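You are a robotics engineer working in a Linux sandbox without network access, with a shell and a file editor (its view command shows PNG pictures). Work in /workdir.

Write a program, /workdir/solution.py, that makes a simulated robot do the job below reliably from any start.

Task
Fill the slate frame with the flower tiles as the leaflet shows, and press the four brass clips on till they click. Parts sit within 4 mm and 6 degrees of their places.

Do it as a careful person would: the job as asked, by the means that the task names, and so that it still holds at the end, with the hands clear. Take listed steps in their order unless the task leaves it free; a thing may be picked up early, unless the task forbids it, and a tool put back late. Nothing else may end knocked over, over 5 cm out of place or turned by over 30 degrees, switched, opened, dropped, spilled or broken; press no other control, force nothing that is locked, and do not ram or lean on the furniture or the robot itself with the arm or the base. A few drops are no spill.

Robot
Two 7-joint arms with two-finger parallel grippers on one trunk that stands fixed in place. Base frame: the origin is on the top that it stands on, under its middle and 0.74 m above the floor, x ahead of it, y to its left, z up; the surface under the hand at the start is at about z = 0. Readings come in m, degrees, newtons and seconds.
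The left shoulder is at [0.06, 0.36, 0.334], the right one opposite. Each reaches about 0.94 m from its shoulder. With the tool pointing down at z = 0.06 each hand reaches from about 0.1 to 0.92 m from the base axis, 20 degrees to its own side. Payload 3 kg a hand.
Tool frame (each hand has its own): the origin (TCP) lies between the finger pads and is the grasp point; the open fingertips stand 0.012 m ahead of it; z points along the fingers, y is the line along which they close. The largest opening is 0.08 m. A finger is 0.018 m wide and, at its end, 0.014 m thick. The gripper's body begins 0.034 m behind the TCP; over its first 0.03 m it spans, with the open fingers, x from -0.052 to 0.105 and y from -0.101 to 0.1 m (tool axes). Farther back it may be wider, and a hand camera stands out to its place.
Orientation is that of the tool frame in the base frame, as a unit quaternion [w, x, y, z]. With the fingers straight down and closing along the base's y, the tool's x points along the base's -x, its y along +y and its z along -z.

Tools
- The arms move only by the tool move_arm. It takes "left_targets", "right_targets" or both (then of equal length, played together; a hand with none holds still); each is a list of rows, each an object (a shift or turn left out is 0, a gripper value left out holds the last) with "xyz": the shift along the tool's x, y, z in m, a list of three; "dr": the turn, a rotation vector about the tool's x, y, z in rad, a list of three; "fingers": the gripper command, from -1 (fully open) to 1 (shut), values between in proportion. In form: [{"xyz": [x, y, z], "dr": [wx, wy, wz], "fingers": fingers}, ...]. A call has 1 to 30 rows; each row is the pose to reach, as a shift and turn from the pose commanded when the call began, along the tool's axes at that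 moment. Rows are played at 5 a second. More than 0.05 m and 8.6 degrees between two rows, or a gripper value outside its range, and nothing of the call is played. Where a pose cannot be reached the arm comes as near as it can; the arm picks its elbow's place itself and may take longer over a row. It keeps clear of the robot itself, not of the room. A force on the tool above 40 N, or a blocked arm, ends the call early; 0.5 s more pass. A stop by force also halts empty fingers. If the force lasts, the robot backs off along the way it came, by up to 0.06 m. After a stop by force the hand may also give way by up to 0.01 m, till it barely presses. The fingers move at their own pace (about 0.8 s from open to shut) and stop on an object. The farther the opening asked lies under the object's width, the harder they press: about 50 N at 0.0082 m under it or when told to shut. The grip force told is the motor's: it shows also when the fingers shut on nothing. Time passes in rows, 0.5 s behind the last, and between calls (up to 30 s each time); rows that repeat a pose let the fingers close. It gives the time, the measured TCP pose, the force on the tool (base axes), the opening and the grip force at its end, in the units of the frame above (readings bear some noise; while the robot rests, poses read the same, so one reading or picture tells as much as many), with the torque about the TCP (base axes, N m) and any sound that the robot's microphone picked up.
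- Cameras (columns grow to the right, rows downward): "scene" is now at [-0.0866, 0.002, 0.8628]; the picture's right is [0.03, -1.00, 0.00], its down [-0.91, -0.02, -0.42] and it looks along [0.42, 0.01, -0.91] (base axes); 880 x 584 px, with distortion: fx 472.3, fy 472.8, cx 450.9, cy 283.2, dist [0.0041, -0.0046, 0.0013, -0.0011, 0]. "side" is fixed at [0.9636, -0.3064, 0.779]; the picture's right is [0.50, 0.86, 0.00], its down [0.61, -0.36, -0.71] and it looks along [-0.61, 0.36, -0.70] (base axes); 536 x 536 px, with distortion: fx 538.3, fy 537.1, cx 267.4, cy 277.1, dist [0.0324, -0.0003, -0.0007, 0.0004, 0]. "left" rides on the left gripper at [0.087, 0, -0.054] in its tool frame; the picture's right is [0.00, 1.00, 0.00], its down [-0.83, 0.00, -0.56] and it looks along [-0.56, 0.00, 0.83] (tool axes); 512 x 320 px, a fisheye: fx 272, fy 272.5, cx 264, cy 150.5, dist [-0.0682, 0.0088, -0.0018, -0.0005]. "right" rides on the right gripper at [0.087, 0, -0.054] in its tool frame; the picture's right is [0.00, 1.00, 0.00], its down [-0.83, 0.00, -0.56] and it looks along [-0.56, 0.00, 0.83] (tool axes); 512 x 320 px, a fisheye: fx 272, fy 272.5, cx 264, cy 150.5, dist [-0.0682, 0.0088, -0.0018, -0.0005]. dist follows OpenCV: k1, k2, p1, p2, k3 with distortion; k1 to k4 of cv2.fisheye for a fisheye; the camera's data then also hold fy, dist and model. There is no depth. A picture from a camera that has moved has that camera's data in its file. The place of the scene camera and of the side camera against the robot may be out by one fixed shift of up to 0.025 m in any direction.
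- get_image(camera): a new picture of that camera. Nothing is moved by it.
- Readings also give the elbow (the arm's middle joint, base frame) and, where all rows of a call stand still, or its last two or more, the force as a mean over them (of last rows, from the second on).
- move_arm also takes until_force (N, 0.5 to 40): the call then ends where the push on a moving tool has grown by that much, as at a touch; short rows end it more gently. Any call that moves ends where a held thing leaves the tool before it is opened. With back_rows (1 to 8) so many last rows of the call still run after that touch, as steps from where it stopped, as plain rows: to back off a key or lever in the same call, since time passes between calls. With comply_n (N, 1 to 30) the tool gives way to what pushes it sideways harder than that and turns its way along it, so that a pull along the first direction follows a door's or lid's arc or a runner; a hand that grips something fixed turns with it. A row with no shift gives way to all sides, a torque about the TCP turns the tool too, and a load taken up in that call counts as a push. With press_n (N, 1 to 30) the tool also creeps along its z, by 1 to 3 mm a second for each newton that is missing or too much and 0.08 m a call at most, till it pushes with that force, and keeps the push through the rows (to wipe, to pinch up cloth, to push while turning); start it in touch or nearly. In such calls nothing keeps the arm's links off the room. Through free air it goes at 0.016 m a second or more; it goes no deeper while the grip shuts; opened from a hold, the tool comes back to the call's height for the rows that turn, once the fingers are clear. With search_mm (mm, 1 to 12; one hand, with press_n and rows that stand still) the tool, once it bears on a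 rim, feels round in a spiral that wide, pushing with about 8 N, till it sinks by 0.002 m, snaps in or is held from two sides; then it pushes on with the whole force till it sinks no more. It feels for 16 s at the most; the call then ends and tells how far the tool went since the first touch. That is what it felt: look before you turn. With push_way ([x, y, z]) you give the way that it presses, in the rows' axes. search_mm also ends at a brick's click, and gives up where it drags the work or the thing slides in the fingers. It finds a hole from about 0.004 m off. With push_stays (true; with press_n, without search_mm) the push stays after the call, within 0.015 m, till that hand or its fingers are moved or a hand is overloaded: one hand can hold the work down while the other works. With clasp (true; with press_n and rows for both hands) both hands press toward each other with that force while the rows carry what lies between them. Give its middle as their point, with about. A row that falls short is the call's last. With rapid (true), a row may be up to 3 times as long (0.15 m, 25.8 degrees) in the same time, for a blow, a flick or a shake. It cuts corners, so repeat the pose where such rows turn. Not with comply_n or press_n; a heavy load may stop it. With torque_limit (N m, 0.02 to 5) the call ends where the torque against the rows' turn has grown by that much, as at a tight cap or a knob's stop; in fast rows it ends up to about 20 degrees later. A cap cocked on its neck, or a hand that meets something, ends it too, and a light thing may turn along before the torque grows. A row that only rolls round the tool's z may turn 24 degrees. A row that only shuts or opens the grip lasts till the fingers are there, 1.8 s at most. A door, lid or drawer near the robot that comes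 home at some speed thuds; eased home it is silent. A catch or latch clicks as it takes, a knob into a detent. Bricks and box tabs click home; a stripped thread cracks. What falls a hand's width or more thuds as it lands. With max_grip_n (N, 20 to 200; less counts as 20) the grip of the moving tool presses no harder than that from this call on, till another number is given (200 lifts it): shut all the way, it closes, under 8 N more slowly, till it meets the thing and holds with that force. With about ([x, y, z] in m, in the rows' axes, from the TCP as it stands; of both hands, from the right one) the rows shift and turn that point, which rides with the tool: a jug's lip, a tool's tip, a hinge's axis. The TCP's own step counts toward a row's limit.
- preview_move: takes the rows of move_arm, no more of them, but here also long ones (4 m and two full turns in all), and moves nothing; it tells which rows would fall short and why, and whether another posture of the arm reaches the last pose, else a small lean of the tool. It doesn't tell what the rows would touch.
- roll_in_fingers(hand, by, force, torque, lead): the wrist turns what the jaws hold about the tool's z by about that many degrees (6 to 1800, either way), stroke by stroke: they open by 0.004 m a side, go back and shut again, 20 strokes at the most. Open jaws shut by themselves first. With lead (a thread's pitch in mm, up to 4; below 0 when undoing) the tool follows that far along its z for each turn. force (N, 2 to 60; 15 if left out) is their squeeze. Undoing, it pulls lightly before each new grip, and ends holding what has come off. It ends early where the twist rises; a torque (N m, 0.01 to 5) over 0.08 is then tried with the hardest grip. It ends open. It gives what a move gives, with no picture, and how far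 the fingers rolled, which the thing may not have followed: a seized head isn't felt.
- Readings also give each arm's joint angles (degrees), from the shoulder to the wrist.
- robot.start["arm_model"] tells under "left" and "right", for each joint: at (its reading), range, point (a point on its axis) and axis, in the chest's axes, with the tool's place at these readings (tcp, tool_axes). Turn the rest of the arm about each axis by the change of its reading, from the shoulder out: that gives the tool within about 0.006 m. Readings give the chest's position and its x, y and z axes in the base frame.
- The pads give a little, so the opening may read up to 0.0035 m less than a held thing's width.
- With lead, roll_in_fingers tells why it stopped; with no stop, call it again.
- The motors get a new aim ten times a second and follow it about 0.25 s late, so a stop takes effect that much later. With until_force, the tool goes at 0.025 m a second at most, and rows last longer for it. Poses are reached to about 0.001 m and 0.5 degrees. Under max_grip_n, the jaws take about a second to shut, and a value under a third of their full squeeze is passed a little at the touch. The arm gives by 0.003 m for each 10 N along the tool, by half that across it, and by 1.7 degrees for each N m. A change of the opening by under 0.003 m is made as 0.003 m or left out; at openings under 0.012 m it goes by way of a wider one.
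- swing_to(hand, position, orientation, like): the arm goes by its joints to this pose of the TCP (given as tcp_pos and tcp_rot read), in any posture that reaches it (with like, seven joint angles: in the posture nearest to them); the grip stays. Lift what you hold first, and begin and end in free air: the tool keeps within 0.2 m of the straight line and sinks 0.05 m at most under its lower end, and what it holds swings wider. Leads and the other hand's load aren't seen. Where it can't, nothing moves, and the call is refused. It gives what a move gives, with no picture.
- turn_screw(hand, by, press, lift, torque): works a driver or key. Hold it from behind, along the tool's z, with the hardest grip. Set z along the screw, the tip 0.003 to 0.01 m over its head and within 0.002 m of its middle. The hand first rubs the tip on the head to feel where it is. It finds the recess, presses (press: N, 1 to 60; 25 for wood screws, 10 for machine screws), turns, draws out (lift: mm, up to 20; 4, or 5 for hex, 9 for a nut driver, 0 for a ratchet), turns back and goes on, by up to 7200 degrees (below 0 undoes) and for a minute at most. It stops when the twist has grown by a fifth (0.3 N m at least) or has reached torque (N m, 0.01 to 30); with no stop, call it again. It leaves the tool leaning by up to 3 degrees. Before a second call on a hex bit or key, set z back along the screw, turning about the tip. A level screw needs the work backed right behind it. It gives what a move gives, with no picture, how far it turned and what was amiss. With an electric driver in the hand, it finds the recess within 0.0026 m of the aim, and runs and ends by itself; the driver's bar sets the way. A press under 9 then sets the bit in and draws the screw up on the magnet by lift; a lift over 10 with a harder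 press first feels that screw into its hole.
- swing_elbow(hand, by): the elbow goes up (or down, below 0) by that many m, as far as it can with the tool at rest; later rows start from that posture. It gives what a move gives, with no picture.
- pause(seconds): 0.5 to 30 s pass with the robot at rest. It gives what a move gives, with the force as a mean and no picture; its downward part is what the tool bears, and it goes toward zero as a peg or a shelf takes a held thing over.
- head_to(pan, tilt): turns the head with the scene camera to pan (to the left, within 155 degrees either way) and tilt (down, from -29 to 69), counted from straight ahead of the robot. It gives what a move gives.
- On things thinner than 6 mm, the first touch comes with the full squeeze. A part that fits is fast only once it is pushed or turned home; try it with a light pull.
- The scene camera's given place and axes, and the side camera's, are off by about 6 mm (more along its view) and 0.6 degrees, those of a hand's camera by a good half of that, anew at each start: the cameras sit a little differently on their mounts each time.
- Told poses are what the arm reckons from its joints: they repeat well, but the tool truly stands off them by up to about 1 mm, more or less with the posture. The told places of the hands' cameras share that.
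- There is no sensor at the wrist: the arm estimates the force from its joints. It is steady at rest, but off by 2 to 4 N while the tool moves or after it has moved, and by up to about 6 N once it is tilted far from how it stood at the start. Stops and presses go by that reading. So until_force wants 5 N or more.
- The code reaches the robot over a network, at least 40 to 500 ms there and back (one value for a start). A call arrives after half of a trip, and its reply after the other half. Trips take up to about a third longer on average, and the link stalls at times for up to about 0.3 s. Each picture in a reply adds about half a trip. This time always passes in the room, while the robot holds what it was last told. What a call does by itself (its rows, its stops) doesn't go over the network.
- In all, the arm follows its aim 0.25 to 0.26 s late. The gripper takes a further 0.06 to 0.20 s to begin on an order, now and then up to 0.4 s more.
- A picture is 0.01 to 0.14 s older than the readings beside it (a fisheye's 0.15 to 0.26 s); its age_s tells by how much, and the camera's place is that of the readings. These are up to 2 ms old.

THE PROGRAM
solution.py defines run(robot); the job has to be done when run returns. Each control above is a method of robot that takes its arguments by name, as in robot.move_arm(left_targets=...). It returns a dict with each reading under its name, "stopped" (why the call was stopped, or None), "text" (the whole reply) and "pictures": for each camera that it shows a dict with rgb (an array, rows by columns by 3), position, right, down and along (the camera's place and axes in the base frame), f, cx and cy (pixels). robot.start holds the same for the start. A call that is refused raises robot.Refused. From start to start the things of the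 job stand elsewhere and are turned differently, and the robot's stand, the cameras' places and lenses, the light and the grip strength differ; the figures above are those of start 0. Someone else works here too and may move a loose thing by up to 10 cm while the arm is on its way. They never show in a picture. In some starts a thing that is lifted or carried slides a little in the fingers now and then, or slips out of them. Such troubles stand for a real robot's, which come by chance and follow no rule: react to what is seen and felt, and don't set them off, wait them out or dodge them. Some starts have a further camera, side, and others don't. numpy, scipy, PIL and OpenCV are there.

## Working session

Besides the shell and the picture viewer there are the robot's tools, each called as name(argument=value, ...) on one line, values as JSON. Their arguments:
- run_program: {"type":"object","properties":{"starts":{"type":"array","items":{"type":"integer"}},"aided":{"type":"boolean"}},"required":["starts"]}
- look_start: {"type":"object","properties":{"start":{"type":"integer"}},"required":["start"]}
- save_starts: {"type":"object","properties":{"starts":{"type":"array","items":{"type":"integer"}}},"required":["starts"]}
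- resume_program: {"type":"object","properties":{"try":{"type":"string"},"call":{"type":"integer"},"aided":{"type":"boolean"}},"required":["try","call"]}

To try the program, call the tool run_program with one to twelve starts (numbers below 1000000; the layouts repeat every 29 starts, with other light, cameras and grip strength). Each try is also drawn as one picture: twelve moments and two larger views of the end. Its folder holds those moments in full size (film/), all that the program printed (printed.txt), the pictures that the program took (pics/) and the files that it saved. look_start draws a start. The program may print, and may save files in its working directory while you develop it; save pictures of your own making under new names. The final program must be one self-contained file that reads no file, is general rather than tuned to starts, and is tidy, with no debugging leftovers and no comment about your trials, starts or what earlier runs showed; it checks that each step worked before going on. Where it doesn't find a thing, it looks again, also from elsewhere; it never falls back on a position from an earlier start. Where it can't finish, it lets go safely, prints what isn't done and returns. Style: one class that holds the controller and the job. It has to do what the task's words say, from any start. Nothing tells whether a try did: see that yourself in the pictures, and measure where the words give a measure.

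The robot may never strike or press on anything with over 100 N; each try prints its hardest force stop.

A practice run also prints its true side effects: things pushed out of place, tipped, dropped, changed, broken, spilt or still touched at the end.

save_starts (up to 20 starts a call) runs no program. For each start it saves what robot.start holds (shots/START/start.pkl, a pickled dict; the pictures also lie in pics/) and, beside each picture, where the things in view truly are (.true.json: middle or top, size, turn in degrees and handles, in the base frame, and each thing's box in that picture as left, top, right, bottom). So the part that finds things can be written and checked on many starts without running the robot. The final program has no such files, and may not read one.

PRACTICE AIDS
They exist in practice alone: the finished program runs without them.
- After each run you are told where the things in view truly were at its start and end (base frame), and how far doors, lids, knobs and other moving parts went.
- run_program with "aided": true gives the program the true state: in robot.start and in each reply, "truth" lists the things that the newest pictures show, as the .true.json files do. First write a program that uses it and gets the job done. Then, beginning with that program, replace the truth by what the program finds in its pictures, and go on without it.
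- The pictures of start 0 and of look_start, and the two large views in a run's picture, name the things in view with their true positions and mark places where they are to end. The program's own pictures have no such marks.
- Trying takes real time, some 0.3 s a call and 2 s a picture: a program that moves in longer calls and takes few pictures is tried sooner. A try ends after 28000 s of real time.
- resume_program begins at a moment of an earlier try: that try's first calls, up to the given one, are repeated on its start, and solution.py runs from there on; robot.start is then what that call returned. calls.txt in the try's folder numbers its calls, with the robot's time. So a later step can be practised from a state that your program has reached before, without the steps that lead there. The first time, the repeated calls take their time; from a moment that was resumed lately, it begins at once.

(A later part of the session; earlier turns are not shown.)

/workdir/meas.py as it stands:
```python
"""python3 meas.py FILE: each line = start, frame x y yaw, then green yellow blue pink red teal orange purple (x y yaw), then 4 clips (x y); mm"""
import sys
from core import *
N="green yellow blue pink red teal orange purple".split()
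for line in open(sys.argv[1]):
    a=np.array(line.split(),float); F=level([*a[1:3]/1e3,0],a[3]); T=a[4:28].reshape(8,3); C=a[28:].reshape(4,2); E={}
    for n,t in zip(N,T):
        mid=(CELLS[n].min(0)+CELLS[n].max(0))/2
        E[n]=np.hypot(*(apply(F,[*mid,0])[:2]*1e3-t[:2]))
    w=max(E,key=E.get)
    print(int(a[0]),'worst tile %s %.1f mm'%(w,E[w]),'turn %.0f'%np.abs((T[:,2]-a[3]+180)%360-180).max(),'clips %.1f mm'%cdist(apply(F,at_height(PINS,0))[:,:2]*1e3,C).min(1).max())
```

run_program(starts=[158,159,160,161,162,163,164,165,167,168,169,178])

```text
start 158: the program ran to its end; ended at 994 s after 579 calls; force stops 0; side effects: none; picture: runs/052_start158/film.png
truly, at the start (base frame, m): slate frame middle [0.222, 0.02, 0.027], turned -178.0 degrees; green flower tile middle [0.226, -0.276, 0.028], turned -175.0 degrees; yellow flower tile middle [0.35, 0.176, 0.026], turned 38.0 degrees; blue flower tile middle [0.342, -0.144, 0.028], turned 129.0 degrees; pink flower tile middle [0.217, 0.418, 0.026], turned -38.0 degrees; red flower tile middle [0.154, -0.155, 0.014], turned -22.0 degrees; teal flower tile middle [0.386, 0.399, 0.028], turned -124.0 degrees; orange flower tile middle [0.232, 0.159, 0.026], turned 107.0 degrees; purple flower tile middle [0.357, -0.309, 0.028], turned -94.0 degrees; brass clip middle [0.487, 0.205, 0.02], turned 143.0 degrees; brass clip middle [0.458, -0.018, 0.02], turned -154.0 degrees; brass clip middle [0.443, -0.186, 0.02], turned 130.0 degrees; brass clip middle [0.478, -0.097, 0.02], turned -95.0 degrees; rubber stamp middle [0.848, -0.16, 0.179], turned -90.0 degrees; tile panel leaflet middle [0.645, 0.002, 0.133], turned -91.0 degrees; ink pad middle [0.888, -0.07, 0.147], turned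 0.0 degrees
truly, at the end (base frame, m): slate frame middle [0.259, -0.003, 0.027], turned -171.0 degrees; green flower tile middle [0.336, 0.032, 0.044], turned -172.0 degrees; yellow flower tile middle [0.283, 0.024, 0.042], turned -171.0 degrees; blue flower tile middle [0.228, 0.017, 0.042], turned -171.0 degrees; pink flower tile middle [0.176, 0.009, 0.04], turned -172.0 degrees; red flower tile middle [0.343, -0.015, 0.042], turned -172.0 degrees; teal flower tile middle [0.289, -0.023, 0.043], turned -171.0 degrees; orange flower tile middle [0.234, -0.031, 0.041], turned -171.0 degrees; purple flower tile middle [0.184, -0.042, 0.042], turned -171.0 degrees; brass clip middle [0.305, 0.068, 0.044], turned -11.0 degrees; brass clip middle [0.324, -0.058, 0.044], turned -86.0 degrees; brass clip middle [0.213, -0.075, 0.043], turned 140.0 degrees; brass clip middle [0.194, 0.052, 0.043], turned -176.0 degrees
All tiles and clips are fitted.

start 159: the program ran to its end; ended at 1124 s after 557 calls; force stops 0; side effects: none; picture: runs/052_start159/film.png
truly, at the start (base frame, m): slate frame middle [0.242, -0.167, 0.027], turned 167.0 degrees; green flower tile middle [0.214, -0.511, 0.028], turned 149.0 degrees; yellow flower tile middle [0.45, -0.018, 0.026], turned -176.0 degrees; blue flower tile middle [0.385, -0.356, 0.028], turned -62.0 degrees; pink flower tile middle [0.197, 0.249, 0.026], turned 84.0 degrees; red flower tile middle [0.252, -0.35, 0.026], turned -110.0 degrees; teal flower tile middle [0.479, 0.095, 0.028], turned -44.0 degrees; orange flower tile middle [0.228, 0.011, 0.026], turned 68.0 degrees; purple flower tile middle [0.401, -0.466, 0.028], turned 162.0 degrees; brass clip middle [0.442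, -0.089, 0.02], turned -3.0 degrees; brass clip middle [0.485, -0.204, 0.02], turned 175.0 degrees; brass clip middle [0.494, -0.298, 0.02], turned -37.0 degrees; brass clip middle [0.479, -0.142, 0.02], turned 104.0 degrees; tile panel leaflet middle [0.657, -0.173, 0.133], turned -90.0 degrees; panel ware board middle [0.365, -0.141, 0.006], turned -90.0 degrees; ink pad middle [0.888, -0.27, 0.147], turned 0.0 degrees
truly, at the end (base frame, m): slate frame middle [0.274, -0.137, 0.027], turned 159.0 degrees; green flower tile middle [0.358, -0.143, 0.044], turned 159.0 degrees; yellow flower tile middle [0.308, -0.125, 0.042], turned 159.0 degrees; blue flower tile middle [0.256, -0.105, 0.043], turned 160.0 degrees; pink flower tile middle [0.207, -0.087, 0.04], turned 159.0 degrees; red flower tile middle [0.34, -0.188, 0.042], turned 159.0 degrees; teal flower tile middle [0.29, -0.169, 0.043], turned 159.0 degrees; orange flower tile middle [0.238, -0.149, 0.041], turned 159.0 degrees; purple flower tile middle [0.188, -0.134, 0.042], turned 159.0 degrees; brass clip middle [0.349, -0.097, 0.045], turned -158.0 degrees; brass clip middle [0.303, -0.217, 0.044], turned 94.0 degrees; brass clip middle [0.199, -0.177, 0.043], turned 138.0 degrees; brass clip middle [0.244, -0.057, 0.043], turned -67.0 degrees
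teal: it isn't in its place
All tiles and clips are fitted.

start 160: the program ran to its end; ended at 766 s after 448 calls; force stops 0; side effects: none; picture: runs/052_start160/film.png
truly, at the start (base frame, m): slate frame middle [0.32, -0.12, 0.028], turned -90.0 degrees; green flower tile middle [0.255, -0.516, 0.028], turned 34.0 degrees; yellow flower tile middle [0.483, -0.007, 0.026], turned 146.0 degrees; blue flower tile middle [0.467, -0.329, 0.028], turned 127.0 degrees; pink flower tile middle [0.198, 0.207, 0.023], turned 16.0 degrees; red flower tile middle [0.318, -0.352, 0.026], turned 167.0 degrees; teal flower tile middle [0.409, 0.235, 0.028], turned 105.0 degrees; orange flower tile middle [0.264, 0.079, 0.026], turned -50.0 degrees; purple flower tile middle [0.449, -0.442, 0.028], turned 17.0 degrees; brass clip middle [0.473, 0.101, 0.02], turned -144.0 degrees; brass clip middle [0.455, -0.135, 0.02], turned 173.0 degrees; brass clip middle [0.508, -0.172, 0.02], turned 139.0 degrees; brass clip middle [0.523, -0.223, 0.02], turned 180.0 degrees; tile panel leaflet middle [0.652, -0.12, 0.133], turned -90.0 degrees; rubber stamp middle [0.848, -0.31, 0.179], turned -90.0 degrees; panel ware board middle [0.375, -0.12, 0.006], turned -90.0 degrees
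truly, at the end (base frame, m): slate frame middle [0.32, -0.12, 0.028], turned -90.0 degrees; green flower tile middle [0.297, -0.04, 0.044], turned -90.0 degrees; yellow flower tile middle [0.297, -0.093, 0.042], turned -90.0 degrees; blue flower tile middle [0.297, -0.15, 0.044], turned -90.0 degrees; pink flower tile middle [0.296, -0.201, 0.042], turned -90.0 degrees; red flower tile middle [0.344, -0.04, 0.042], turned -90.0 degrees; teal flower tile middle [0.344, -0.093, 0.044], turned -90.0 degrees; orange flower tile middle [0.344, -0.148, 0.042], turned -90.0 degrees; purple flower tile middle [0.347, -0.202, 0.044], turned -90.0 degrees; brass clip middle [0.256, -0.064, 0.045], turned -171.0 degrees; brass clip middle [0.384, -0.176, 0.045], turned 113.0 degrees; brass clip middle [0.384, -0.064, 0.045], turned -116.0 degrees; brass clip middle [0.256, -0.176, 0.045], turned 179.0 degrees
All tiles and clips are fitted.

start 161: the program ran to its end; ended at 1032 s after 564 calls; force stops 0; side effects: none; picture: runs/052_start161/film.png
truly, at the start (base frame, m): slate frame middle [0.32, -0.07, 0.028], turned -90.0 degrees; green flower tile middle [0.218, -0.378, 0.028], turned -49.0 degrees; yellow flower tile middle [0.491, 0.15, 0.026], turned 96.0 degrees; blue flower tile middle [0.363, -0.274, 0.028], turned 0.0 degrees; pink flower tile middle [0.204, 0.287, 0.025], turned -145.0 degrees; red flower tile middle [0.172, -0.225, 0.014], turned 40.0 degrees; teal flower tile middle [0.366, 0.292, 0.028], turned -102.0 degrees; orange flower tile middle [0.178, 0.079, 0.02], turned -129.0 degrees; purple flower tile middle [0.369, -0.475, 0.028], turned -75.0 degrees; brass clip middle [0.347, 0.147, 0.02], turned 137.0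 degrees; brass clip middle [0.456, 0.08, 0.02], turned 97.0 degrees; brass clip middle [0.507, -0.235, 0.02], turned -176.0 degrees; brass clip middle [0.432, -0.104, 0.02], turned 25.0 degrees; tile panel leaflet middle [0.652, -0.07, 0.133], turned -90.0 degrees; rubber stamp middle [0.848, -0.26, 0.179], turned -90.0 degrees; ink pad middle [0.888, -0.17, 0.147], turned 0.0 degrees
truly, at the end (base frame, m): slate frame middle [0.32, -0.07, 0.028], turned -90.0 degrees; green flower tile middle [0.297, 0.008, 0.044], turned -90.0 degrees; yellow flower tile middle [0.296, -0.045, 0.042], turned -90.0 degrees; blue flower tile middle [0.295, -0.099, 0.044], turned -90.0 degrees; pink flower tile middle [0.296, -0.151, 0.042], turned -90.0 degrees; red flower tile middle [0.344, 0.01, 0.042], turned -90.0 degrees; teal flower tile middle [0.345, -0.044, 0.044], turned -90.0 degrees; orange flower tile middle [0.344, -0.1, 0.042], turned -90.0 degrees; purple flower tile middle [0.347, -0.151, 0.044], turned -90.0 degrees; brass clip middle [0.256, -0.014, 0.045], turned -104.0 degrees; brass clip middle [0.384, -0.014, 0.045], turned 99.0 degrees; brass clip middle [0.256, -0.126, 0.045], turned -85.0 degrees; brass clip middle [0.384, -0.126, 0.045], turned 23.0 degrees
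teal: it slipped out of the fingers
pink: it slipped out of the fingers
blue: it can't be made out in the fingers
All tiles and clips are fitted.

start 162: the program ran to its end; ended at 754 s after 472 calls; force stops 0; side effects: none; picture: runs/052_start162/film.png
truly, at the start (base frame, m): slate frame middle [0.32, -0.07, 0.028], turned -90.0 degrees; green flower tile middle [0.235, -0.388, 0.028], turned 133.0 degrees; yellow flower tile middle [0.369, 0.125, 0.026], turned -125.0 degrees; blue flower tile middle [0.363, -0.274, 0.028], turned 0.0 degrees; pink flower tile middle [0.287, 0.26, 0.026], turned 153.0 degrees; red flower tile middle [0.198, -0.285, 0.023], turned 122.0 degrees; teal flower tile middle [0.411, 0.275, 0.028], turned 121.0 degrees; orange flower tile middle [0.167, 0.179, 0.014], turned -68.0 degrees; purple flower tile middle [0.343, -0.482, 0.028], turned 10.0 degrees; brass clip middle [0.467, -0.231, 0.02], turned 93.0 degrees; brass clip middle [0.479, 0.044, 0.02], turned 154.0 degrees; brass clip middle [0.497, 0.1, 0.02], turned 141.0 degrees; brass clip middle [0.521, -0.083, 0.02], turned -116.0 degrees; tile panel leaflet middle [0.652, -0.07, 0.133], turned -90.0 degrees; panel ware board middle [0.375, -0.07, 0.006], turned -90.0 degrees; rubber stamp middle [0.848, -0.26, 0.179], turned -90.0 degrees
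truly, at the end (base frame, m): slate frame middle [0.32, -0.07, 0.028], turned -90.0 degrees; green flower tile middle [0.297, 0.011, 0.044], turned -90.0 degrees; yellow flower tile middle [0.296, -0.044, 0.042], turned -90.0 degrees; blue flower tile middle [0.296, -0.098, 0.044], turned -89.0 degrees; pink flower tile middle [0.295, -0.151, 0.042], turned -90.0 degrees; red flower tile middle [0.344, 0.011, 0.042], turned -90.0 degrees; teal flower tile middle [0.343, -0.043, 0.044], turned -90.0 degrees; orange flower tile middle [0.344, -0.098, 0.042], turned -89.0 degrees; purple flower tile middle [0.347, -0.151, 0.044], turned -90.0 degrees; brass clip middle [0.384, -0.126, 0.045], turned -103.0 degrees; brass clip middle [0.384, -0.014, 0.045], turned -56.0 degrees; brass clip middle [0.256, -0.014, 0.045], turned 157.0 degrees; brass clip middle [0.256, -0.126, 0.045], turned -116.0 degrees
All tiles and clips are fitted.

start 163: the program ran to its end; ended at 948 s after 521 calls; force stops 0; side effects: none; picture: runs/052_start163/film.png
truly, at the start (base frame, m): slate frame middle [0.32, -0.12, 0.028], turned -90.0 degrees; green flower tile middle [0.241, -0.447, 0.028], turned -108.0 degrees; yellow flower tile middle [0.435, 0.081, 0.026], turned -123.0 degrees; blue flower tile middle [0.498, -0.321, 0.028], turned 129.0 degrees; pink flower tile middle [0.247, 0.191, 0.026], turned -154.0 degrees; red flower tile middle [0.188, -0.325, 0.022], turned -68.0 degrees; teal flower tile middle [0.386, 0.229, 0.028], turned -155.0 degrees; orange flower tile middle [0.178, 0.074, 0.02], turned -122.0 degrees; purple flower tile middle [0.458, -0.434, 0.028], turned 121.0 degrees; brass clip middle [0.473, -0.24, 0.02], turned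 -103.0 degrees; brass clip middle [0.395, -0.34, 0.02], turned -54.0 degrees; brass clip middle [0.501, -0.124, 0.02], turned -23.0 degrees; brass clip middle [0.438, -0.174, 0.02], turned 35.0 degrees; tile panel leaflet middle [0.652, -0.12, 0.133], turned -90.0 degrees; rubber stamp middle [0.848, -0.31, 0.179], turned -90.0 degrees; panel ware board middle [0.375, -0.12, 0.006], turned -90.0 degrees
truly, at the end (base frame, m): slate frame middle [0.32, -0.12, 0.028], turned -90.0 degrees; green flower tile middle [0.297, -0.041, 0.044], turned -90.0 degrees; yellow flower tile middle [0.296, -0.094, 0.042], turned -90.0 degrees; blue flower tile middle [0.295, -0.149, 0.044], turned -90.0 degrees; pink flower tile middle [0.296, -0.201, 0.042], turned -90.0 degrees; red flower tile middle [0.344, -0.04, 0.042], turned -90.0 degrees; teal flower tile middle [0.343, -0.094, 0.044], turned -90.0 degrees; orange flower tile middle [0.344, -0.149, 0.042], turned -90.0 degrees; purple flower tile middle [0.347, -0.202, 0.044], turned -90.0 degrees; brass clip middle [0.256, -0.064, 0.045], turned 62.0 degrees; brass clip middle [0.256, -0.176, 0.045], turned -23.0 degrees; brass clip middle [0.384, -0.064, 0.045], turned -22.0 degrees; brass clip middle [0.384, -0.176, 0.045], turned 35.0 degrees
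purple: it slipped out of the fingers
All tiles and clips are fitted.

start 164: the program ran to its end; ended at 802 s after 455 calls; force stops 0; side effects: none; picture: runs/052_start164/film.png
truly, at the start (base frame, m): slate frame middle [0.32, -0.12, 0.028], turned -90.0 degrees; green flower tile middle [0.199, -0.462, 0.026], turned 146.0 degrees; yellow flower tile middle [0.369, 0.075, 0.026], turned -125.0 degrees; blue flower tile middle [0.363, -0.324, 0.028], turned 0.0 degrees; pink flower tile middle [0.306, 0.241, 0.026], turned -60.0 degrees; red flower tile middle [0.261, -0.328, 0.026], turned -110.0 degrees; teal flower tile middle [0.421, 0.249, 0.028], turned 40.0 degrees; orange flower tile middle [0.196, 0.096, 0.023], turned -130.0 degrees; purple flower tile middle [0.423, -0.468, 0.028], turned -121.0 degrees; brass clip middle [0.489, 0.064, 0.02], turned -30.0 degrees; brass clip middle [0.437, -0.156, 0.02], turned 128.0 degrees; brass clip middle [0.514, 0.005, 0.02], turned 31.0 degrees; brass clip middle [0.503, -0.289, 0.02], turned 83.0 degrees; tile panel leaflet middle [0.655, -0.199, 0.133], turned -90.0 degrees; panel ware board middle [0.375, -0.12, 0.006], turned -90.0 degrees; rubber stamp middle [0.848, -0.31, 0.179], turned -90.0 degrees
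truly, at the end (base frame, m): slate frame middle [0.32, -0.12, 0.028], turned -90.0 degrees; green flower tile middle [0.297, -0.04, 0.044], turned -90.0 degrees; yellow flower tile middle [0.296, -0.094, 0.042], turned -90.0 degrees; blue flower tile middle [0.296, -0.148, 0.044], turned -90.0 degrees; pink flower tile middle [0.295, -0.2, 0.042], turned -90.0 degrees; red flower tile middle [0.344, -0.04, 0.042], turned -90.0 degrees; teal flower tile middle [0.344, -0.093, 0.044], turned -90.0 degrees; orange flower tile middle [0.344, -0.149, 0.042], turned -90.0 degrees; purple flower tile middle [0.346, -0.201, 0.044], turned -90.0 degrees; brass clip middle [0.256, -0.064, 0.045], turned -15.0 degrees; brass clip middle [0.384, -0.176, 0.045], turned 130.0 degrees; brass clip middle [0.384, -0.064, 0.045], turned 45.0 degrees; brass clip middle [0.256, -0.176, 0.045], turned 69.0 degrees
All tiles and clips are fitted.

start 165: the program ran to its end; ended at 811 s after 471 calls; force stops 0; side effects: none; picture: runs/052_start165/film.png
truly, at the start (base frame, m): slate frame middle [0.32, -0.07, 0.028], turned -90.0 degrees; green flower tile middle [0.201, -0.36, 0.026], turned -106.0 degrees; yellow flower tile middle [0.369, 0.125, 0.026], turned -125.0 degrees; blue flower tile middle [0.431, -0.277, 0.028], turned 42.0 degrees; pink flower tile middle [0.164, 0.234, 0.014], turned 39.0 degrees; red flower tile middle [0.169, -0.06, 0.014], turned 30.0 degrees; teal flower tile middle [0.36, 0.277, 0.028], turned -26.0 degrees; orange flower tile middle [0.255, 0.319, 0.026], turned -2.0 degrees; purple flower tile middle [0.433, -0.387, 0.028], turned -135.0 degrees; brass clip middle [0.522, 0.028, 0.02], turned -78.0 degrees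; brass clip middle [0.519, 0.08, 0.02], turned 176.0 degrees; brass clip middle [0.518, -0.123, 0.02], turned 25.0 degrees; brass clip middle [0.522, -0.04, 0.02], turned 163.0 degrees; rubber stamp middle [0.848, -0.26, 0.179], turned -90.0 degrees; tile panel leaflet middle [0.652, -0.07, 0.133], turned -90.0 degrees; ink pad middle [0.888, -0.17, 0.147], turned 0.0 degrees
truly, at the end (base frame, m): slate frame middle [0.32, -0.07, 0.028], turned -90.0 degrees; green flower tile middle [0.296, 0.009, 0.044], turned -90.0 degrees; yellow flower tile middle [0.296, -0.044, 0.042], turned -90.0 degrees; blue flower tile middle [0.295, -0.1, 0.044], turned -90.0 degrees; pink flower tile middle [0.297, -0.151, 0.042], turned -90.0 degrees; red flower tile middle [0.343, 0.009, 0.042], turned -90.0 degrees; teal flower tile middle [0.344, -0.043, 0.044], turned -90.0 degrees; orange flower tile middle [0.344, -0.098, 0.042], turned -90.0 degrees; purple flower tile middle [0.348, -0.152, 0.044], turned -90.0 degrees; brass clip middle [0.256, -0.014, 0.045], turned -77.0 degrees; brass clip middle [0.256, -0.126, 0.045], turned -95.0 degrees; brass clip middle [0.384, -0.126, 0.045], turned -66.0 degrees; brass clip middle [0.384, -0.014, 0.045], turned 163.0 degrees
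All tiles and clips are fitted.

start 167: the program ran to its end; ended at 1261 s after 704 calls; force stops 2, the hardest at 40 N; side effects: none; picture: runs/052_start167/film.png
truly, at the start (base frame, m): slate frame middle [0.24, -0.15, 0.028], turned 119.0 degrees; green flower tile middle [0.201, -0.535, 0.026], turned -55.0 degrees; yellow flower tile middle [0.476, 0.013, 0.026], turned -144.0 degrees; blue flower tile middle [0.363, -0.374, 0.028], turned 0.0 degrees; pink flower tile middle [0.226, 0.192, 0.026], turned 144.0 degrees; red flower tile middle [0.193, -0.416, 0.022], turned -163.0 degrees; teal flower tile middle [0.385, 0.183, 0.028], turned -51.0 degrees; orange flower tile middle [0.174, 0.052, 0.014], turned 1.0 degrees; purple flower tile middle [0.383, -0.558, 0.028], turned -173.0 degrees; brass clip middle [0.491, -0.102, 0.02], turned -67.0 degrees; brass clip middle [0.517, -0.208, 0.02], turned 144.0 degrees; brass clip middle [0.445, -0.319, 0.02], turned -156.0 degrees; brass clip middle [0.478, -0.159, 0.02], turned 91.0 degrees; tile panel leaflet middle [0.658, -0.123, 0.133], turned -89.0 degrees; ink pad middle [0.888, -0.27, 0.147], turned 0.0 degrees; rubber stamp middle [0.848, -0.36, 0.179], turned -90.0 degrees
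truly, at the end (base frame, m): slate frame middle [0.286, -0.161, 0.028], turned 117.0 degrees; green flower tile middle [0.345, -0.222, 0.044], turned 117.0 degrees; yellow flower tile middle [0.32, -0.173, 0.042], turned 117.0 degrees; blue flower tile middle [0.295, -0.125, 0.044], turned 117.0 degrees; pink flower tile middle [0.271, -0.078, 0.042], turned 117.0 degrees; red flower tile middle [0.303, -0.244, 0.042], turned 117.0 degrees; teal flower tile middle [0.278, -0.198, 0.044], turned 117.0 degrees; orange flower tile middle [0.253, -0.149, 0.042], turned 118.0 degrees; purple flower tile middle [0.225, -0.101, 0.044], turned 117.0 degrees; brass clip middle [0.318, -0.082, 0.045], turned -144.0 degrees; brass clip middle [0.204, -0.141, 0.045], turned -101.0 degrees; brass clip middle [0.255, -0.24, 0.045], turned -42.0 degrees; brass clip middle [0.369, -0.182, 0.045], turned 2.0 degrees
pink: it lies otherwise than was thought
blue: it didn't go in
clip 3: it slipped out of the fingers
All tiles and clips are fitted.

start 168: the program ran to its end; ended at 755 s after 463 calls; force stops 0; side effects: none; picture: runs/052_start168/film.png
truly, at the start (base frame, m): slate frame middle [0.32, 0.03, 0.028], turned -90.0 degrees; green flower tile middle [0.277, -0.312, 0.028], turned 45.0 degrees; yellow flower tile middle [0.326, 0.254, 0.026], turned -43.0 degrees; blue flower tile middle [0.435, -0.173, 0.028], turned 91.0 degrees; pink flower tile middle [0.248, 0.364, 0.026], turned -96.0 degrees; red flower tile middle [0.17, -0.1, 0.014], turned -165.0 degrees; teal flower tile middle [0.496, 0.251, 0.028], turned 90.0 degrees; orange flower tile middle [0.175, 0.263, 0.014], turned -30.0 degrees; purple flower tile middle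 [0.427, -0.358, 0.028], turned 170.0 degrees; brass clip middle [0.488, 0.118, 0.02], turned -106.0 degrees; brass clip middle [0.437, 0.053, 0.02], turned 8.0 degrees; brass clip middle [0.33, -0.169, 0.02], turned 50.0 degrees; brass clip middle [0.506, 0.013, 0.02], turned -62.0 degrees; rubber stamp middle [0.848, -0.16, 0.179], turned -90.0 degrees; tile panel leaflet middle [0.659, 0.044, 0.133], turned -91.0 degrees; ink pad middle [0.888, -0.07, 0.147], turned 0.0 degrees
truly, at the end (base frame, m): slate frame middle [0.32, 0.03, 0.028], turned -90.0 degrees; green flower tile middle [0.297, 0.111, 0.044], turned -90.0 degrees; yellow flower tile middle [0.297, 0.057, 0.042], turned -90.0 degrees; blue flower tile middle [0.295, 0.002, 0.044], turned -89.0 degrees; pink flower tile middle [0.295, -0.051, 0.042], turned -90.0 degrees; red flower tile middle [0.344, 0.111, 0.042], turned -90.0 degrees; teal flower tile middle [0.344, 0.057, 0.044], turned -90.0 degrees; orange flower tile middle [0.344, 0.002, 0.042], turned -90.0 degrees; purple flower tile middle [0.346, -0.051, 0.044], turned -90.0 degrees; brass clip middle [0.256, 0.086, 0.045], turned -76.0 degrees; brass clip middle [0.384, 0.086, 0.045], turned 9.0 degrees; brass clip middle [0.256, -0.026, 0.045], turned -71.0 degrees; brass clip middle [0.384, -0.026, 0.045], turned 103.0 degrees
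pink: it can't be made out in the fingers
All tiles and clips are fitted.

start 169: the program ran to its end; ended at 1413 s after 666 calls; force stops 0; side effects: none; picture: runs/052_start169/film.png
truly, at the start (base frame, m): slate frame middle [0.206, -0.07, 0.026], turned -87.0 degrees; green flower tile middle [0.182, -0.394, 0.022], turned -80.0 degrees; yellow flower tile middle [0.427, 0.126, 0.026], turned 94.0 degrees; blue flower tile middle [0.363, -0.274, 0.028], turned 0.0 degrees; pink flower tile middle [0.263, 0.306, 0.026], turned -145.0 degrees; red flower tile middle [0.261, -0.278, 0.026], turned -110.0 degrees; teal flower tile middle [0.424, 0.308, 0.028], turned 145.0 degrees; orange flower tile middle [0.165, 0.145, 0.014], turned -66.0 degrees; purple flower tile middle [0.423, -0.403, 0.028], turned 85.0 degrees; brass clip middle [0.509, 0.041, 0.02], turned 59.0 degrees; brass clip middle [0.418, -0.031, 0.02], turned 15.0 degrees; brass clip middle [0.505, -0.213, 0.02], turned -47.0 degrees; brass clip middle [0.459, -0.266, 0.02], turned 18.0 degrees; rubber stamp middle [0.848, -0.26, 0.179], turned -90.0 degrees; tile panel leaflet middle [0.652, -0.07, 0.133], turned -90.0 degrees; delivery note middle [0.883, -0.48, 0.14], its own corners [[0.809, -0.585, 0.14], [0.957, -0.585, 0.14], [0.957, -0.375, 0.14], [0.809, -0.375, 0.14]], 100% lying open
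truly, at the end (base frame, m): slate frame middle [0.27, -0.028, 0.027], turned -92.0 degrees; green flower tile middle [0.249, 0.053, 0.042], turned -92.0 degrees; yellow flower tile middle [0.246, 0.0, 0.041], turned -92.0 degrees; blue flower tile middle [0.245, -0.055, 0.042], turned -91.0 degrees; pink flower tile middle [0.244, -0.108, 0.041], turned -92.0 degrees; red flower tile middle [0.296, 0.052, 0.042], turned -92.0 degrees; teal flower tile middle [0.294, -0.002, 0.043], turned -91.0 degrees; orange flower tile middle [0.293, -0.058, 0.042], turned -91.0 degrees; purple flower tile middle [0.295, -0.11, 0.043], turned -92.0 degrees; brass clip middle [0.208, 0.03, 0.042], turned -18.0 degrees; brass clip middle [0.336, 0.026, 0.045], turned 117.0 degrees; brass clip middle [0.332, -0.086, 0.045], turned 132.0 degrees; brass clip middle [0.204, -0.082, 0.042], turned -106.0 degrees
clip 3: it slipped out of the fingers
clip 3: it slipped out of the fingers
All tiles and clips are fitted.

start 178: the program ran to its end; ended at 935 s after 494 calls; force stops 0; side effects: none; picture: runs/052_start178/film.png
truly, at the start (base frame, m): slate frame middle [0.307, -0.082, 0.028], turned -90.0 degrees; green flower tile middle [0.219, -0.425, 0.028], turned 90.0 degrees; yellow flower tile middle [0.356, 0.112, 0.026], turned -125.0 degrees; blue flower tile middle [0.35, -0.287, 0.028], turned 0.0 degrees; pink flower tile middle [0.233, 0.279, 0.026], turned 73.0 degrees; red flower tile middle [0.207, -0.28, 0.026], turned 39.0 degrees; teal flower tile middle [0.367, 0.279, 0.028], turned 100.0 degrees; orange flower tile middle [0.201, 0.15, 0.026], turned -102.0 degrees; purple flower tile middle [0.392, -0.475, 0.028], turned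 139.0 degrees; brass clip middle [0.449, 0.112, 0.02], turned 57.0 degrees; brass clip middle [0.468, -0.228, 0.02], turned -99.0 degrees; brass clip middle [0.462, 0.057, 0.02], turned -28.0 degrees; brass clip middle [0.443, -0.278, 0.02], turned -77.0 degrees; rubber stamp middle [0.848, -0.26, 0.179], turned -90.0 degrees; tile panel leaflet middle [0.651, -0.035, 0.133], turned -88.0 degrees; ink pad middle [0.888, -0.17, 0.147], turned 0.0 degrees
truly, at the end (base frame, m): slate frame middle [0.307, -0.083, 0.028], turned -90.0 degrees; green flower tile middle [0.284, -0.002, 0.044], turned -90.0 degrees; yellow flower tile middle [0.282, -0.056, 0.042], turned -90.0 degrees; blue flower tile middle [0.283, -0.112, 0.044], turned -90.0 degrees; pink flower tile middle [0.283, -0.163, 0.042], turned -90.0 degrees; red flower tile middle [0.331, -0.002, 0.042], turned -90.0 degrees; teal flower tile middle [0.331, -0.054, 0.044], turned -90.0 degrees; orange flower tile middle [0.33, -0.11, 0.042], turned -90.0 degrees; purple flower tile middle [0.334, -0.164, 0.044], turned -90.0 degrees; brass clip middle [0.243, -0.026, 0.045], turned 146.0 degrees; brass clip middle [0.37, -0.139, 0.045], turned -53.0 degrees; brass clip middle [0.371, -0.027, 0.045], turned 17.0 degrees; brass clip middle [0.242, -0.138, 0.045], turned 104.0 degrees
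green: it slipped out of the fingers
All tiles and clips are fitted.
```

```bash
cd /workdir && cat > m052.txt <<'E'
158 259 -3 -171 336 32 -172 283 24 -171 228 17 -171 176 9 -172 343 -15 -172 289 -23 -171 234 -31 -171 184 -42 -171 305 68 324 -58 213 -75 194 52
159 274 -137 159 358 -143 159 308 -125 159 256 -105 160 207 -87 159 340 -188 159 290 -169 159 238 -149 159 188 -134 159 349 -97 303 -217 199 -177 244 -57
160 320 -120 -90 297 -40 -90 297 -93 -90 297 -150 -90 296 -201 -90 344 -40 -90 344 -93 -90 344 -148 -90 347 -202 -90 256 -64 384 -176 384 -64 256 -176
161 320 -70 -90 297 8 -90 296 -45 -90 295 -99 -90 296 -151 -90 344 10 -90 345 -44 -90 344 -100 -90 347 -151 -90 256 -14 384 -14 256 -126 384 -126
162 320 -70 -90 297 11 -90 296 -44 -90 296 -98 -89 295 -151 -90 344 11 -90 343 -43 -90 344 -98 -89 347 -151 -90 384 -126 384 -14 256 -14 256 -126
163 320 -120 -90 297 -41 -90 296 -94 -90 295 -149 -90 296 -201 -90 344 -40 -90 343 -94 -90 344 -149 -90 347 -202 -90 256 -64 256 -176 384 -64 384 -176
164 320 -120 -90 297 -40 -90 296 -94 -90 296 -148 -90 295 -200 -90 344 -40 -90 344 -93 -90 344 -149 -90 346 -201 -90 256 -64 384 -176 384 -64 256 -176
165 320 -70 -90 296 9 -90 296 -44 -90 295 -100 -90 297 -151 -90 343 9 -90 344 -43 -90 344 -98 -90 348 -152 -90 256 -14 256 -126 384 -126 384 -14
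167 286 -161 117 345 -222 117 320 -173 117 295 -125 117 271 -78 117 303 -244 117 278 -198 117 253 -149 118 225 -101 117 318 -82 204 -141 255 -240 369 -182
168 320 30 -90 297 111 -90 297 57 -90 295 2 -89 295 -51 -90 344 111 -90 344 57 -90 344 2 -90 346 -51 -90 256 86 384 86 256 -26 384 -26
169 270 -28 -92 249 53 -92 246 0 -92 245 -55 -91 244 -108 -92 296 52 -92 294 -2 -91 293 -58 -91 295 -110 -92 208 30 336 26 332 -86 204 -82
178 307 -83 -90 284 -2 -90 282 -56 -90 283 -112 -90 283 -163 -90 331 -2 -90 331 -54 -90 330 -110 -90 334 -164 -90 243 -26 370 -139 371 -27 242 -138
E
python3 meas.py m052.txt; grep -n -i "force\b.*40\|stopped" runs/052_start167/calls.txt | head -8 | cut -c1-260; head -3 runs/052_start167/calls.txt | cut -c1-200
```

```text
158 worst tile green 1.8 mm turn 1 clips 1.2 mm
159 worst tile pink 1.8 mm turn 1 clips 0.7 mm
160 worst tile blue 2.1 mm turn 0 clips 0.0 mm
161 worst tile green 2.7 mm turn 0 clips 0.0 mm
162 worst tile green 1.1 mm turn 1 clips 0.0 mm
163 worst tile green 1.8 mm turn 0 clips 0.0 mm
164 worst tile green 1.1 mm turn 0 clips 0.0 mm
165 worst tile blue 1.6 mm turn 0 clips 0.0 mm
167 worst tile orange 2.8 mm turn 1 clips 1.0 mm
168 worst tile green 1.1 mm turn 1 clips 0.0 mm
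169 worst tile pink 1.4 mm turn 1 clips 0.3 mm
178 worst tile orange 1.8 mm turn 0 clips 1.4 mm
1 1.0 s move_arm
2 1.8 s move_arm
3 4.4 s swing_to
```

View /workdir/runs/052_start169/film.png

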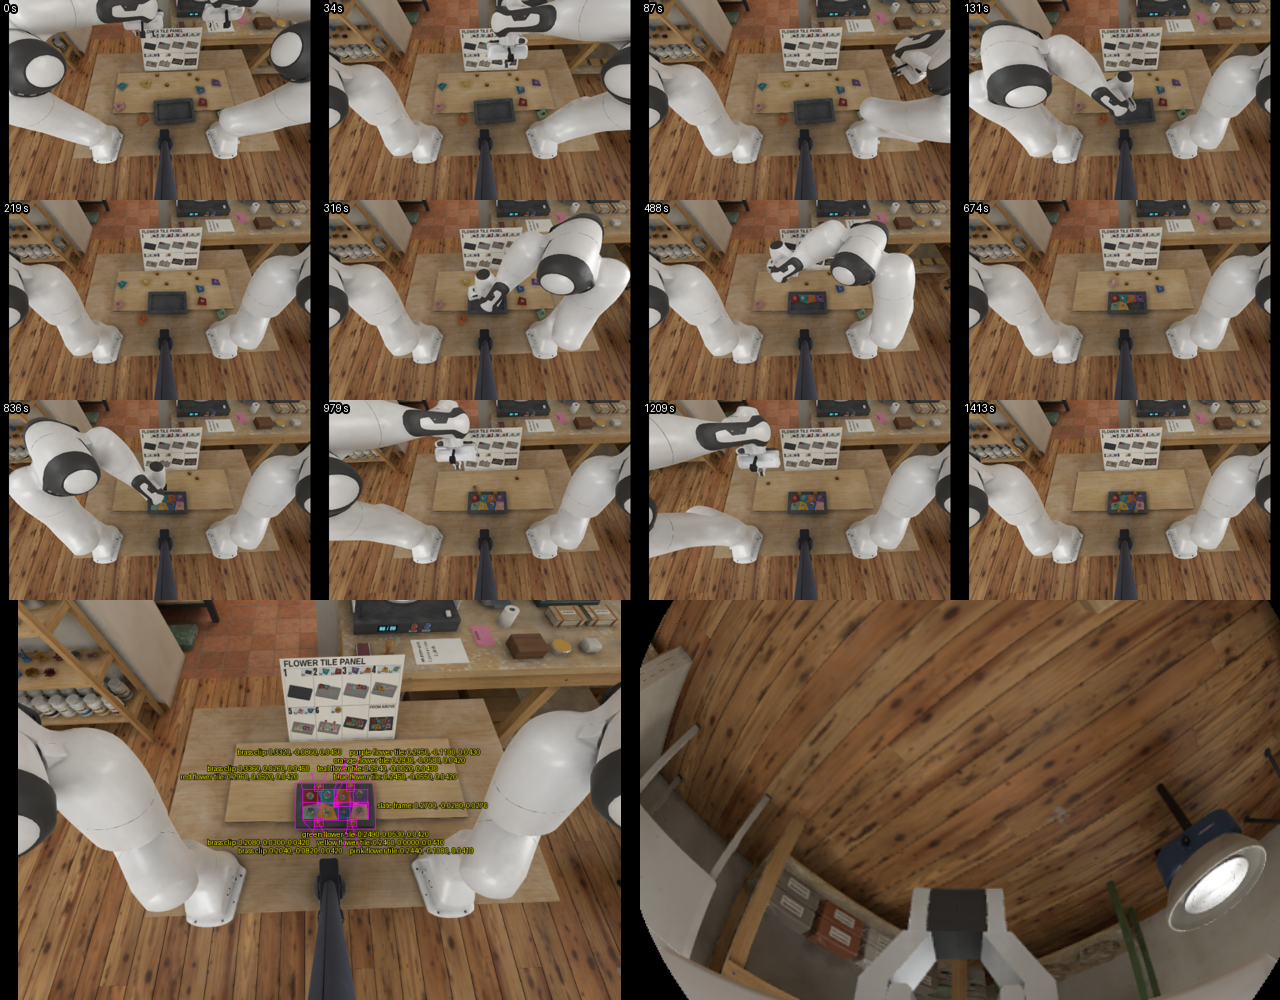

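View /workdir/runs/052_start167/film.png

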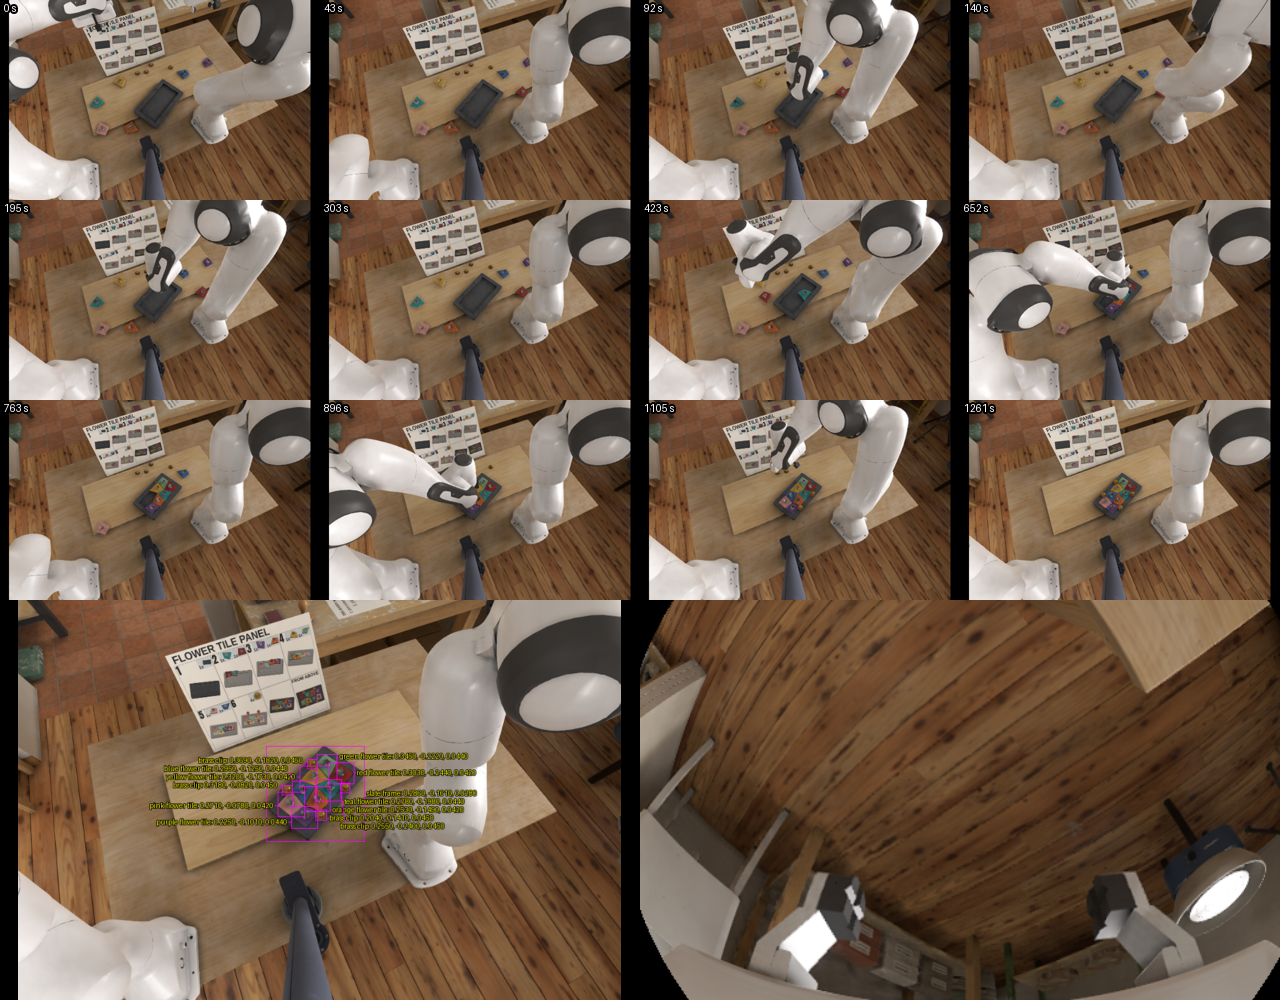

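```bash
cd /workdir && ls runs/052_start167 | head; cat runs/052_start167/printed.txt | head; awk '{ $1=""; $2=""; $3=""; print }' runs/052_start167/calls.txt | sort | uniq -c | sort -rn | head; grep -rl -i "stopped" runs/052_start167 --include=*.txt --include=*.json | head -3; cmp solution.py final_052.py && echo same; python3 - <<'E'
import math
for s,a,b in [(158,(222,20),(259,-3)),(159,(242,-167),(274,-137)),(167,(240,-150),(286,-161)),(169,(206,-70),(270,-28))]:
    print(s, round(math.dist(a,b)))
E
```

```text
calls.txt
film
film.png
pics
printed.txt
solution.py
pink: it lies otherwise than was thought
blue: it didn't go in
clip 3: it slipped out of the fingers
All tiles and clips are fitted.
    264    swing_to
    262    move_arm
    156    get_image
     22    preview_move
same
158 44
159 44
167 47
169 77
```

```bash
cd /workdir && sed -n 1,30p solution.py; grep -n "^class \|^def run" solution.py; grep -n -i -E "#.*(trial|start [0-9]|run [0-9]|earlier|debug)" solution.py | head; sed -n 1655,1697p solution.py
```

```text
"""Fill the slate frame with the eight flower tiles and press the four brass clips on.

Poses are 4 x 4 matrices in the base frame. A part's own origin lies on its underside: under the
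knob of a tile, under the middle of a clip or of the frame. Lengths are in metres.
"""
from collections import Counter, defaultdict
from contextlib import suppress
from itertools import islice, product
from types import SimpleNamespace

import cv2
import numpy as np
from numpy.linalg import inv as inverse
from scipy.spatial.distance import cdist
from scipy.spatial.transform import Rotation

HANDS = ("left", "right")

# The leaflet's view from above: where the joints between the tiles meet, in the frame's axes.
TOP_NODES = [(-.112, .056), (-.063, .056), (.008, .056), (.050, .056), (.112, .056)]
MID_NODES = [(-.112, -.009), (-.049, .008), (-.006, -.008), (.063, .007), (.112, -.002)]
LOW_NODES = [(-.112, -.056), (-.064, -.056), (.011, -.056), (.049, -.056), (.112, -.056)]
ROWS = ((("red", "teal", "orange", "purple"), MID_NODES, TOP_NODES),
        (("green", "yellow", "blue", "pink"), LOW_NODES, MID_NODES))
CELLS = {name: np.array([low[i], low[i + 1], top[i + 1], top[i]])
         for names, low, top in ROWS for i, name in enumerate(names)}
TILE_ORDER = ("teal", "red", "purple", "orange", "yellow", "green", "pink", "blue")
PINS = np.array([(-.056, .064), (.056, .064), (-.056, -.064), (.056, -.064)])
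CLIPS = tuple(f"clip {number}" for number in range(1, len(PINS) + 1))
# Dark flecks of the slate's floor, which tell the frame's two ends apart.
737:class Setback(Exception):
741:class TileFitter:
1696:def run(robot):
                    self.set_fingers(hand, max(self.opening(hand) + .01 * self.is_squeezing(hand), CLIP_GRIP.release))
                self.move(hand, backed(self.aims[hand], .03), .01)
                self.lift(hand)

    def note_setback(self, label, setback):
        print(f"{label}: {setback}")
        self.in_doubt = True

    def attempt(self, label, step, *arguments):
        """Have a go at a step, and get clear if it fails."""
        self.goes[label] += 1
        self.history.append(label)
        try:
            step(*arguments)
        except (Setback, self.robot.Refused, np.linalg.LinAlgError) as setback:
            self.note_setback(label, setback)
            self.get_clear()

    def next_step(self):
        """What to do next, as a label, a method and its arguments; None at the end."""
        if self.load:
            return f"{self.load.name} in the fingers", self.put_away
        if not self.ready:
            return "frame", self.prepare
        may_inspect = self.goes["inspection"] < GOES_IN_ALL and self.history[-2:] != ["inspection"] * 2
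        if self.in_doubt and self.fitted and may_inspect:
            return "inspection", self.inspect
        name = min(self.missing(TILE_ORDER) or self.missing(), default=None,
                   key=lambda name: self.goes[name] // GOES_IN_A_ROW)
        return name and (name, self.fit_part, name)

    def run(self):
        for hand in HANDS:
            self.move(hand, raised(self.tool(hand), max(0, .34 - self.tool(hand)[2, 3])), .04)
        while (step := self.next_step()) and self.goes[step[0]] < GOES_IN_ALL:
            self.attempt(*step)
        for hand in 2 * HANDS:
            self.attempt(f"{hand} arm", self.park, hand)
        print("Not done: " + ", ".join(self.missing()) if self.missing() else "All tiles and clips are fitted.")


def run(robot):
    TileFitter(robot).run()
```

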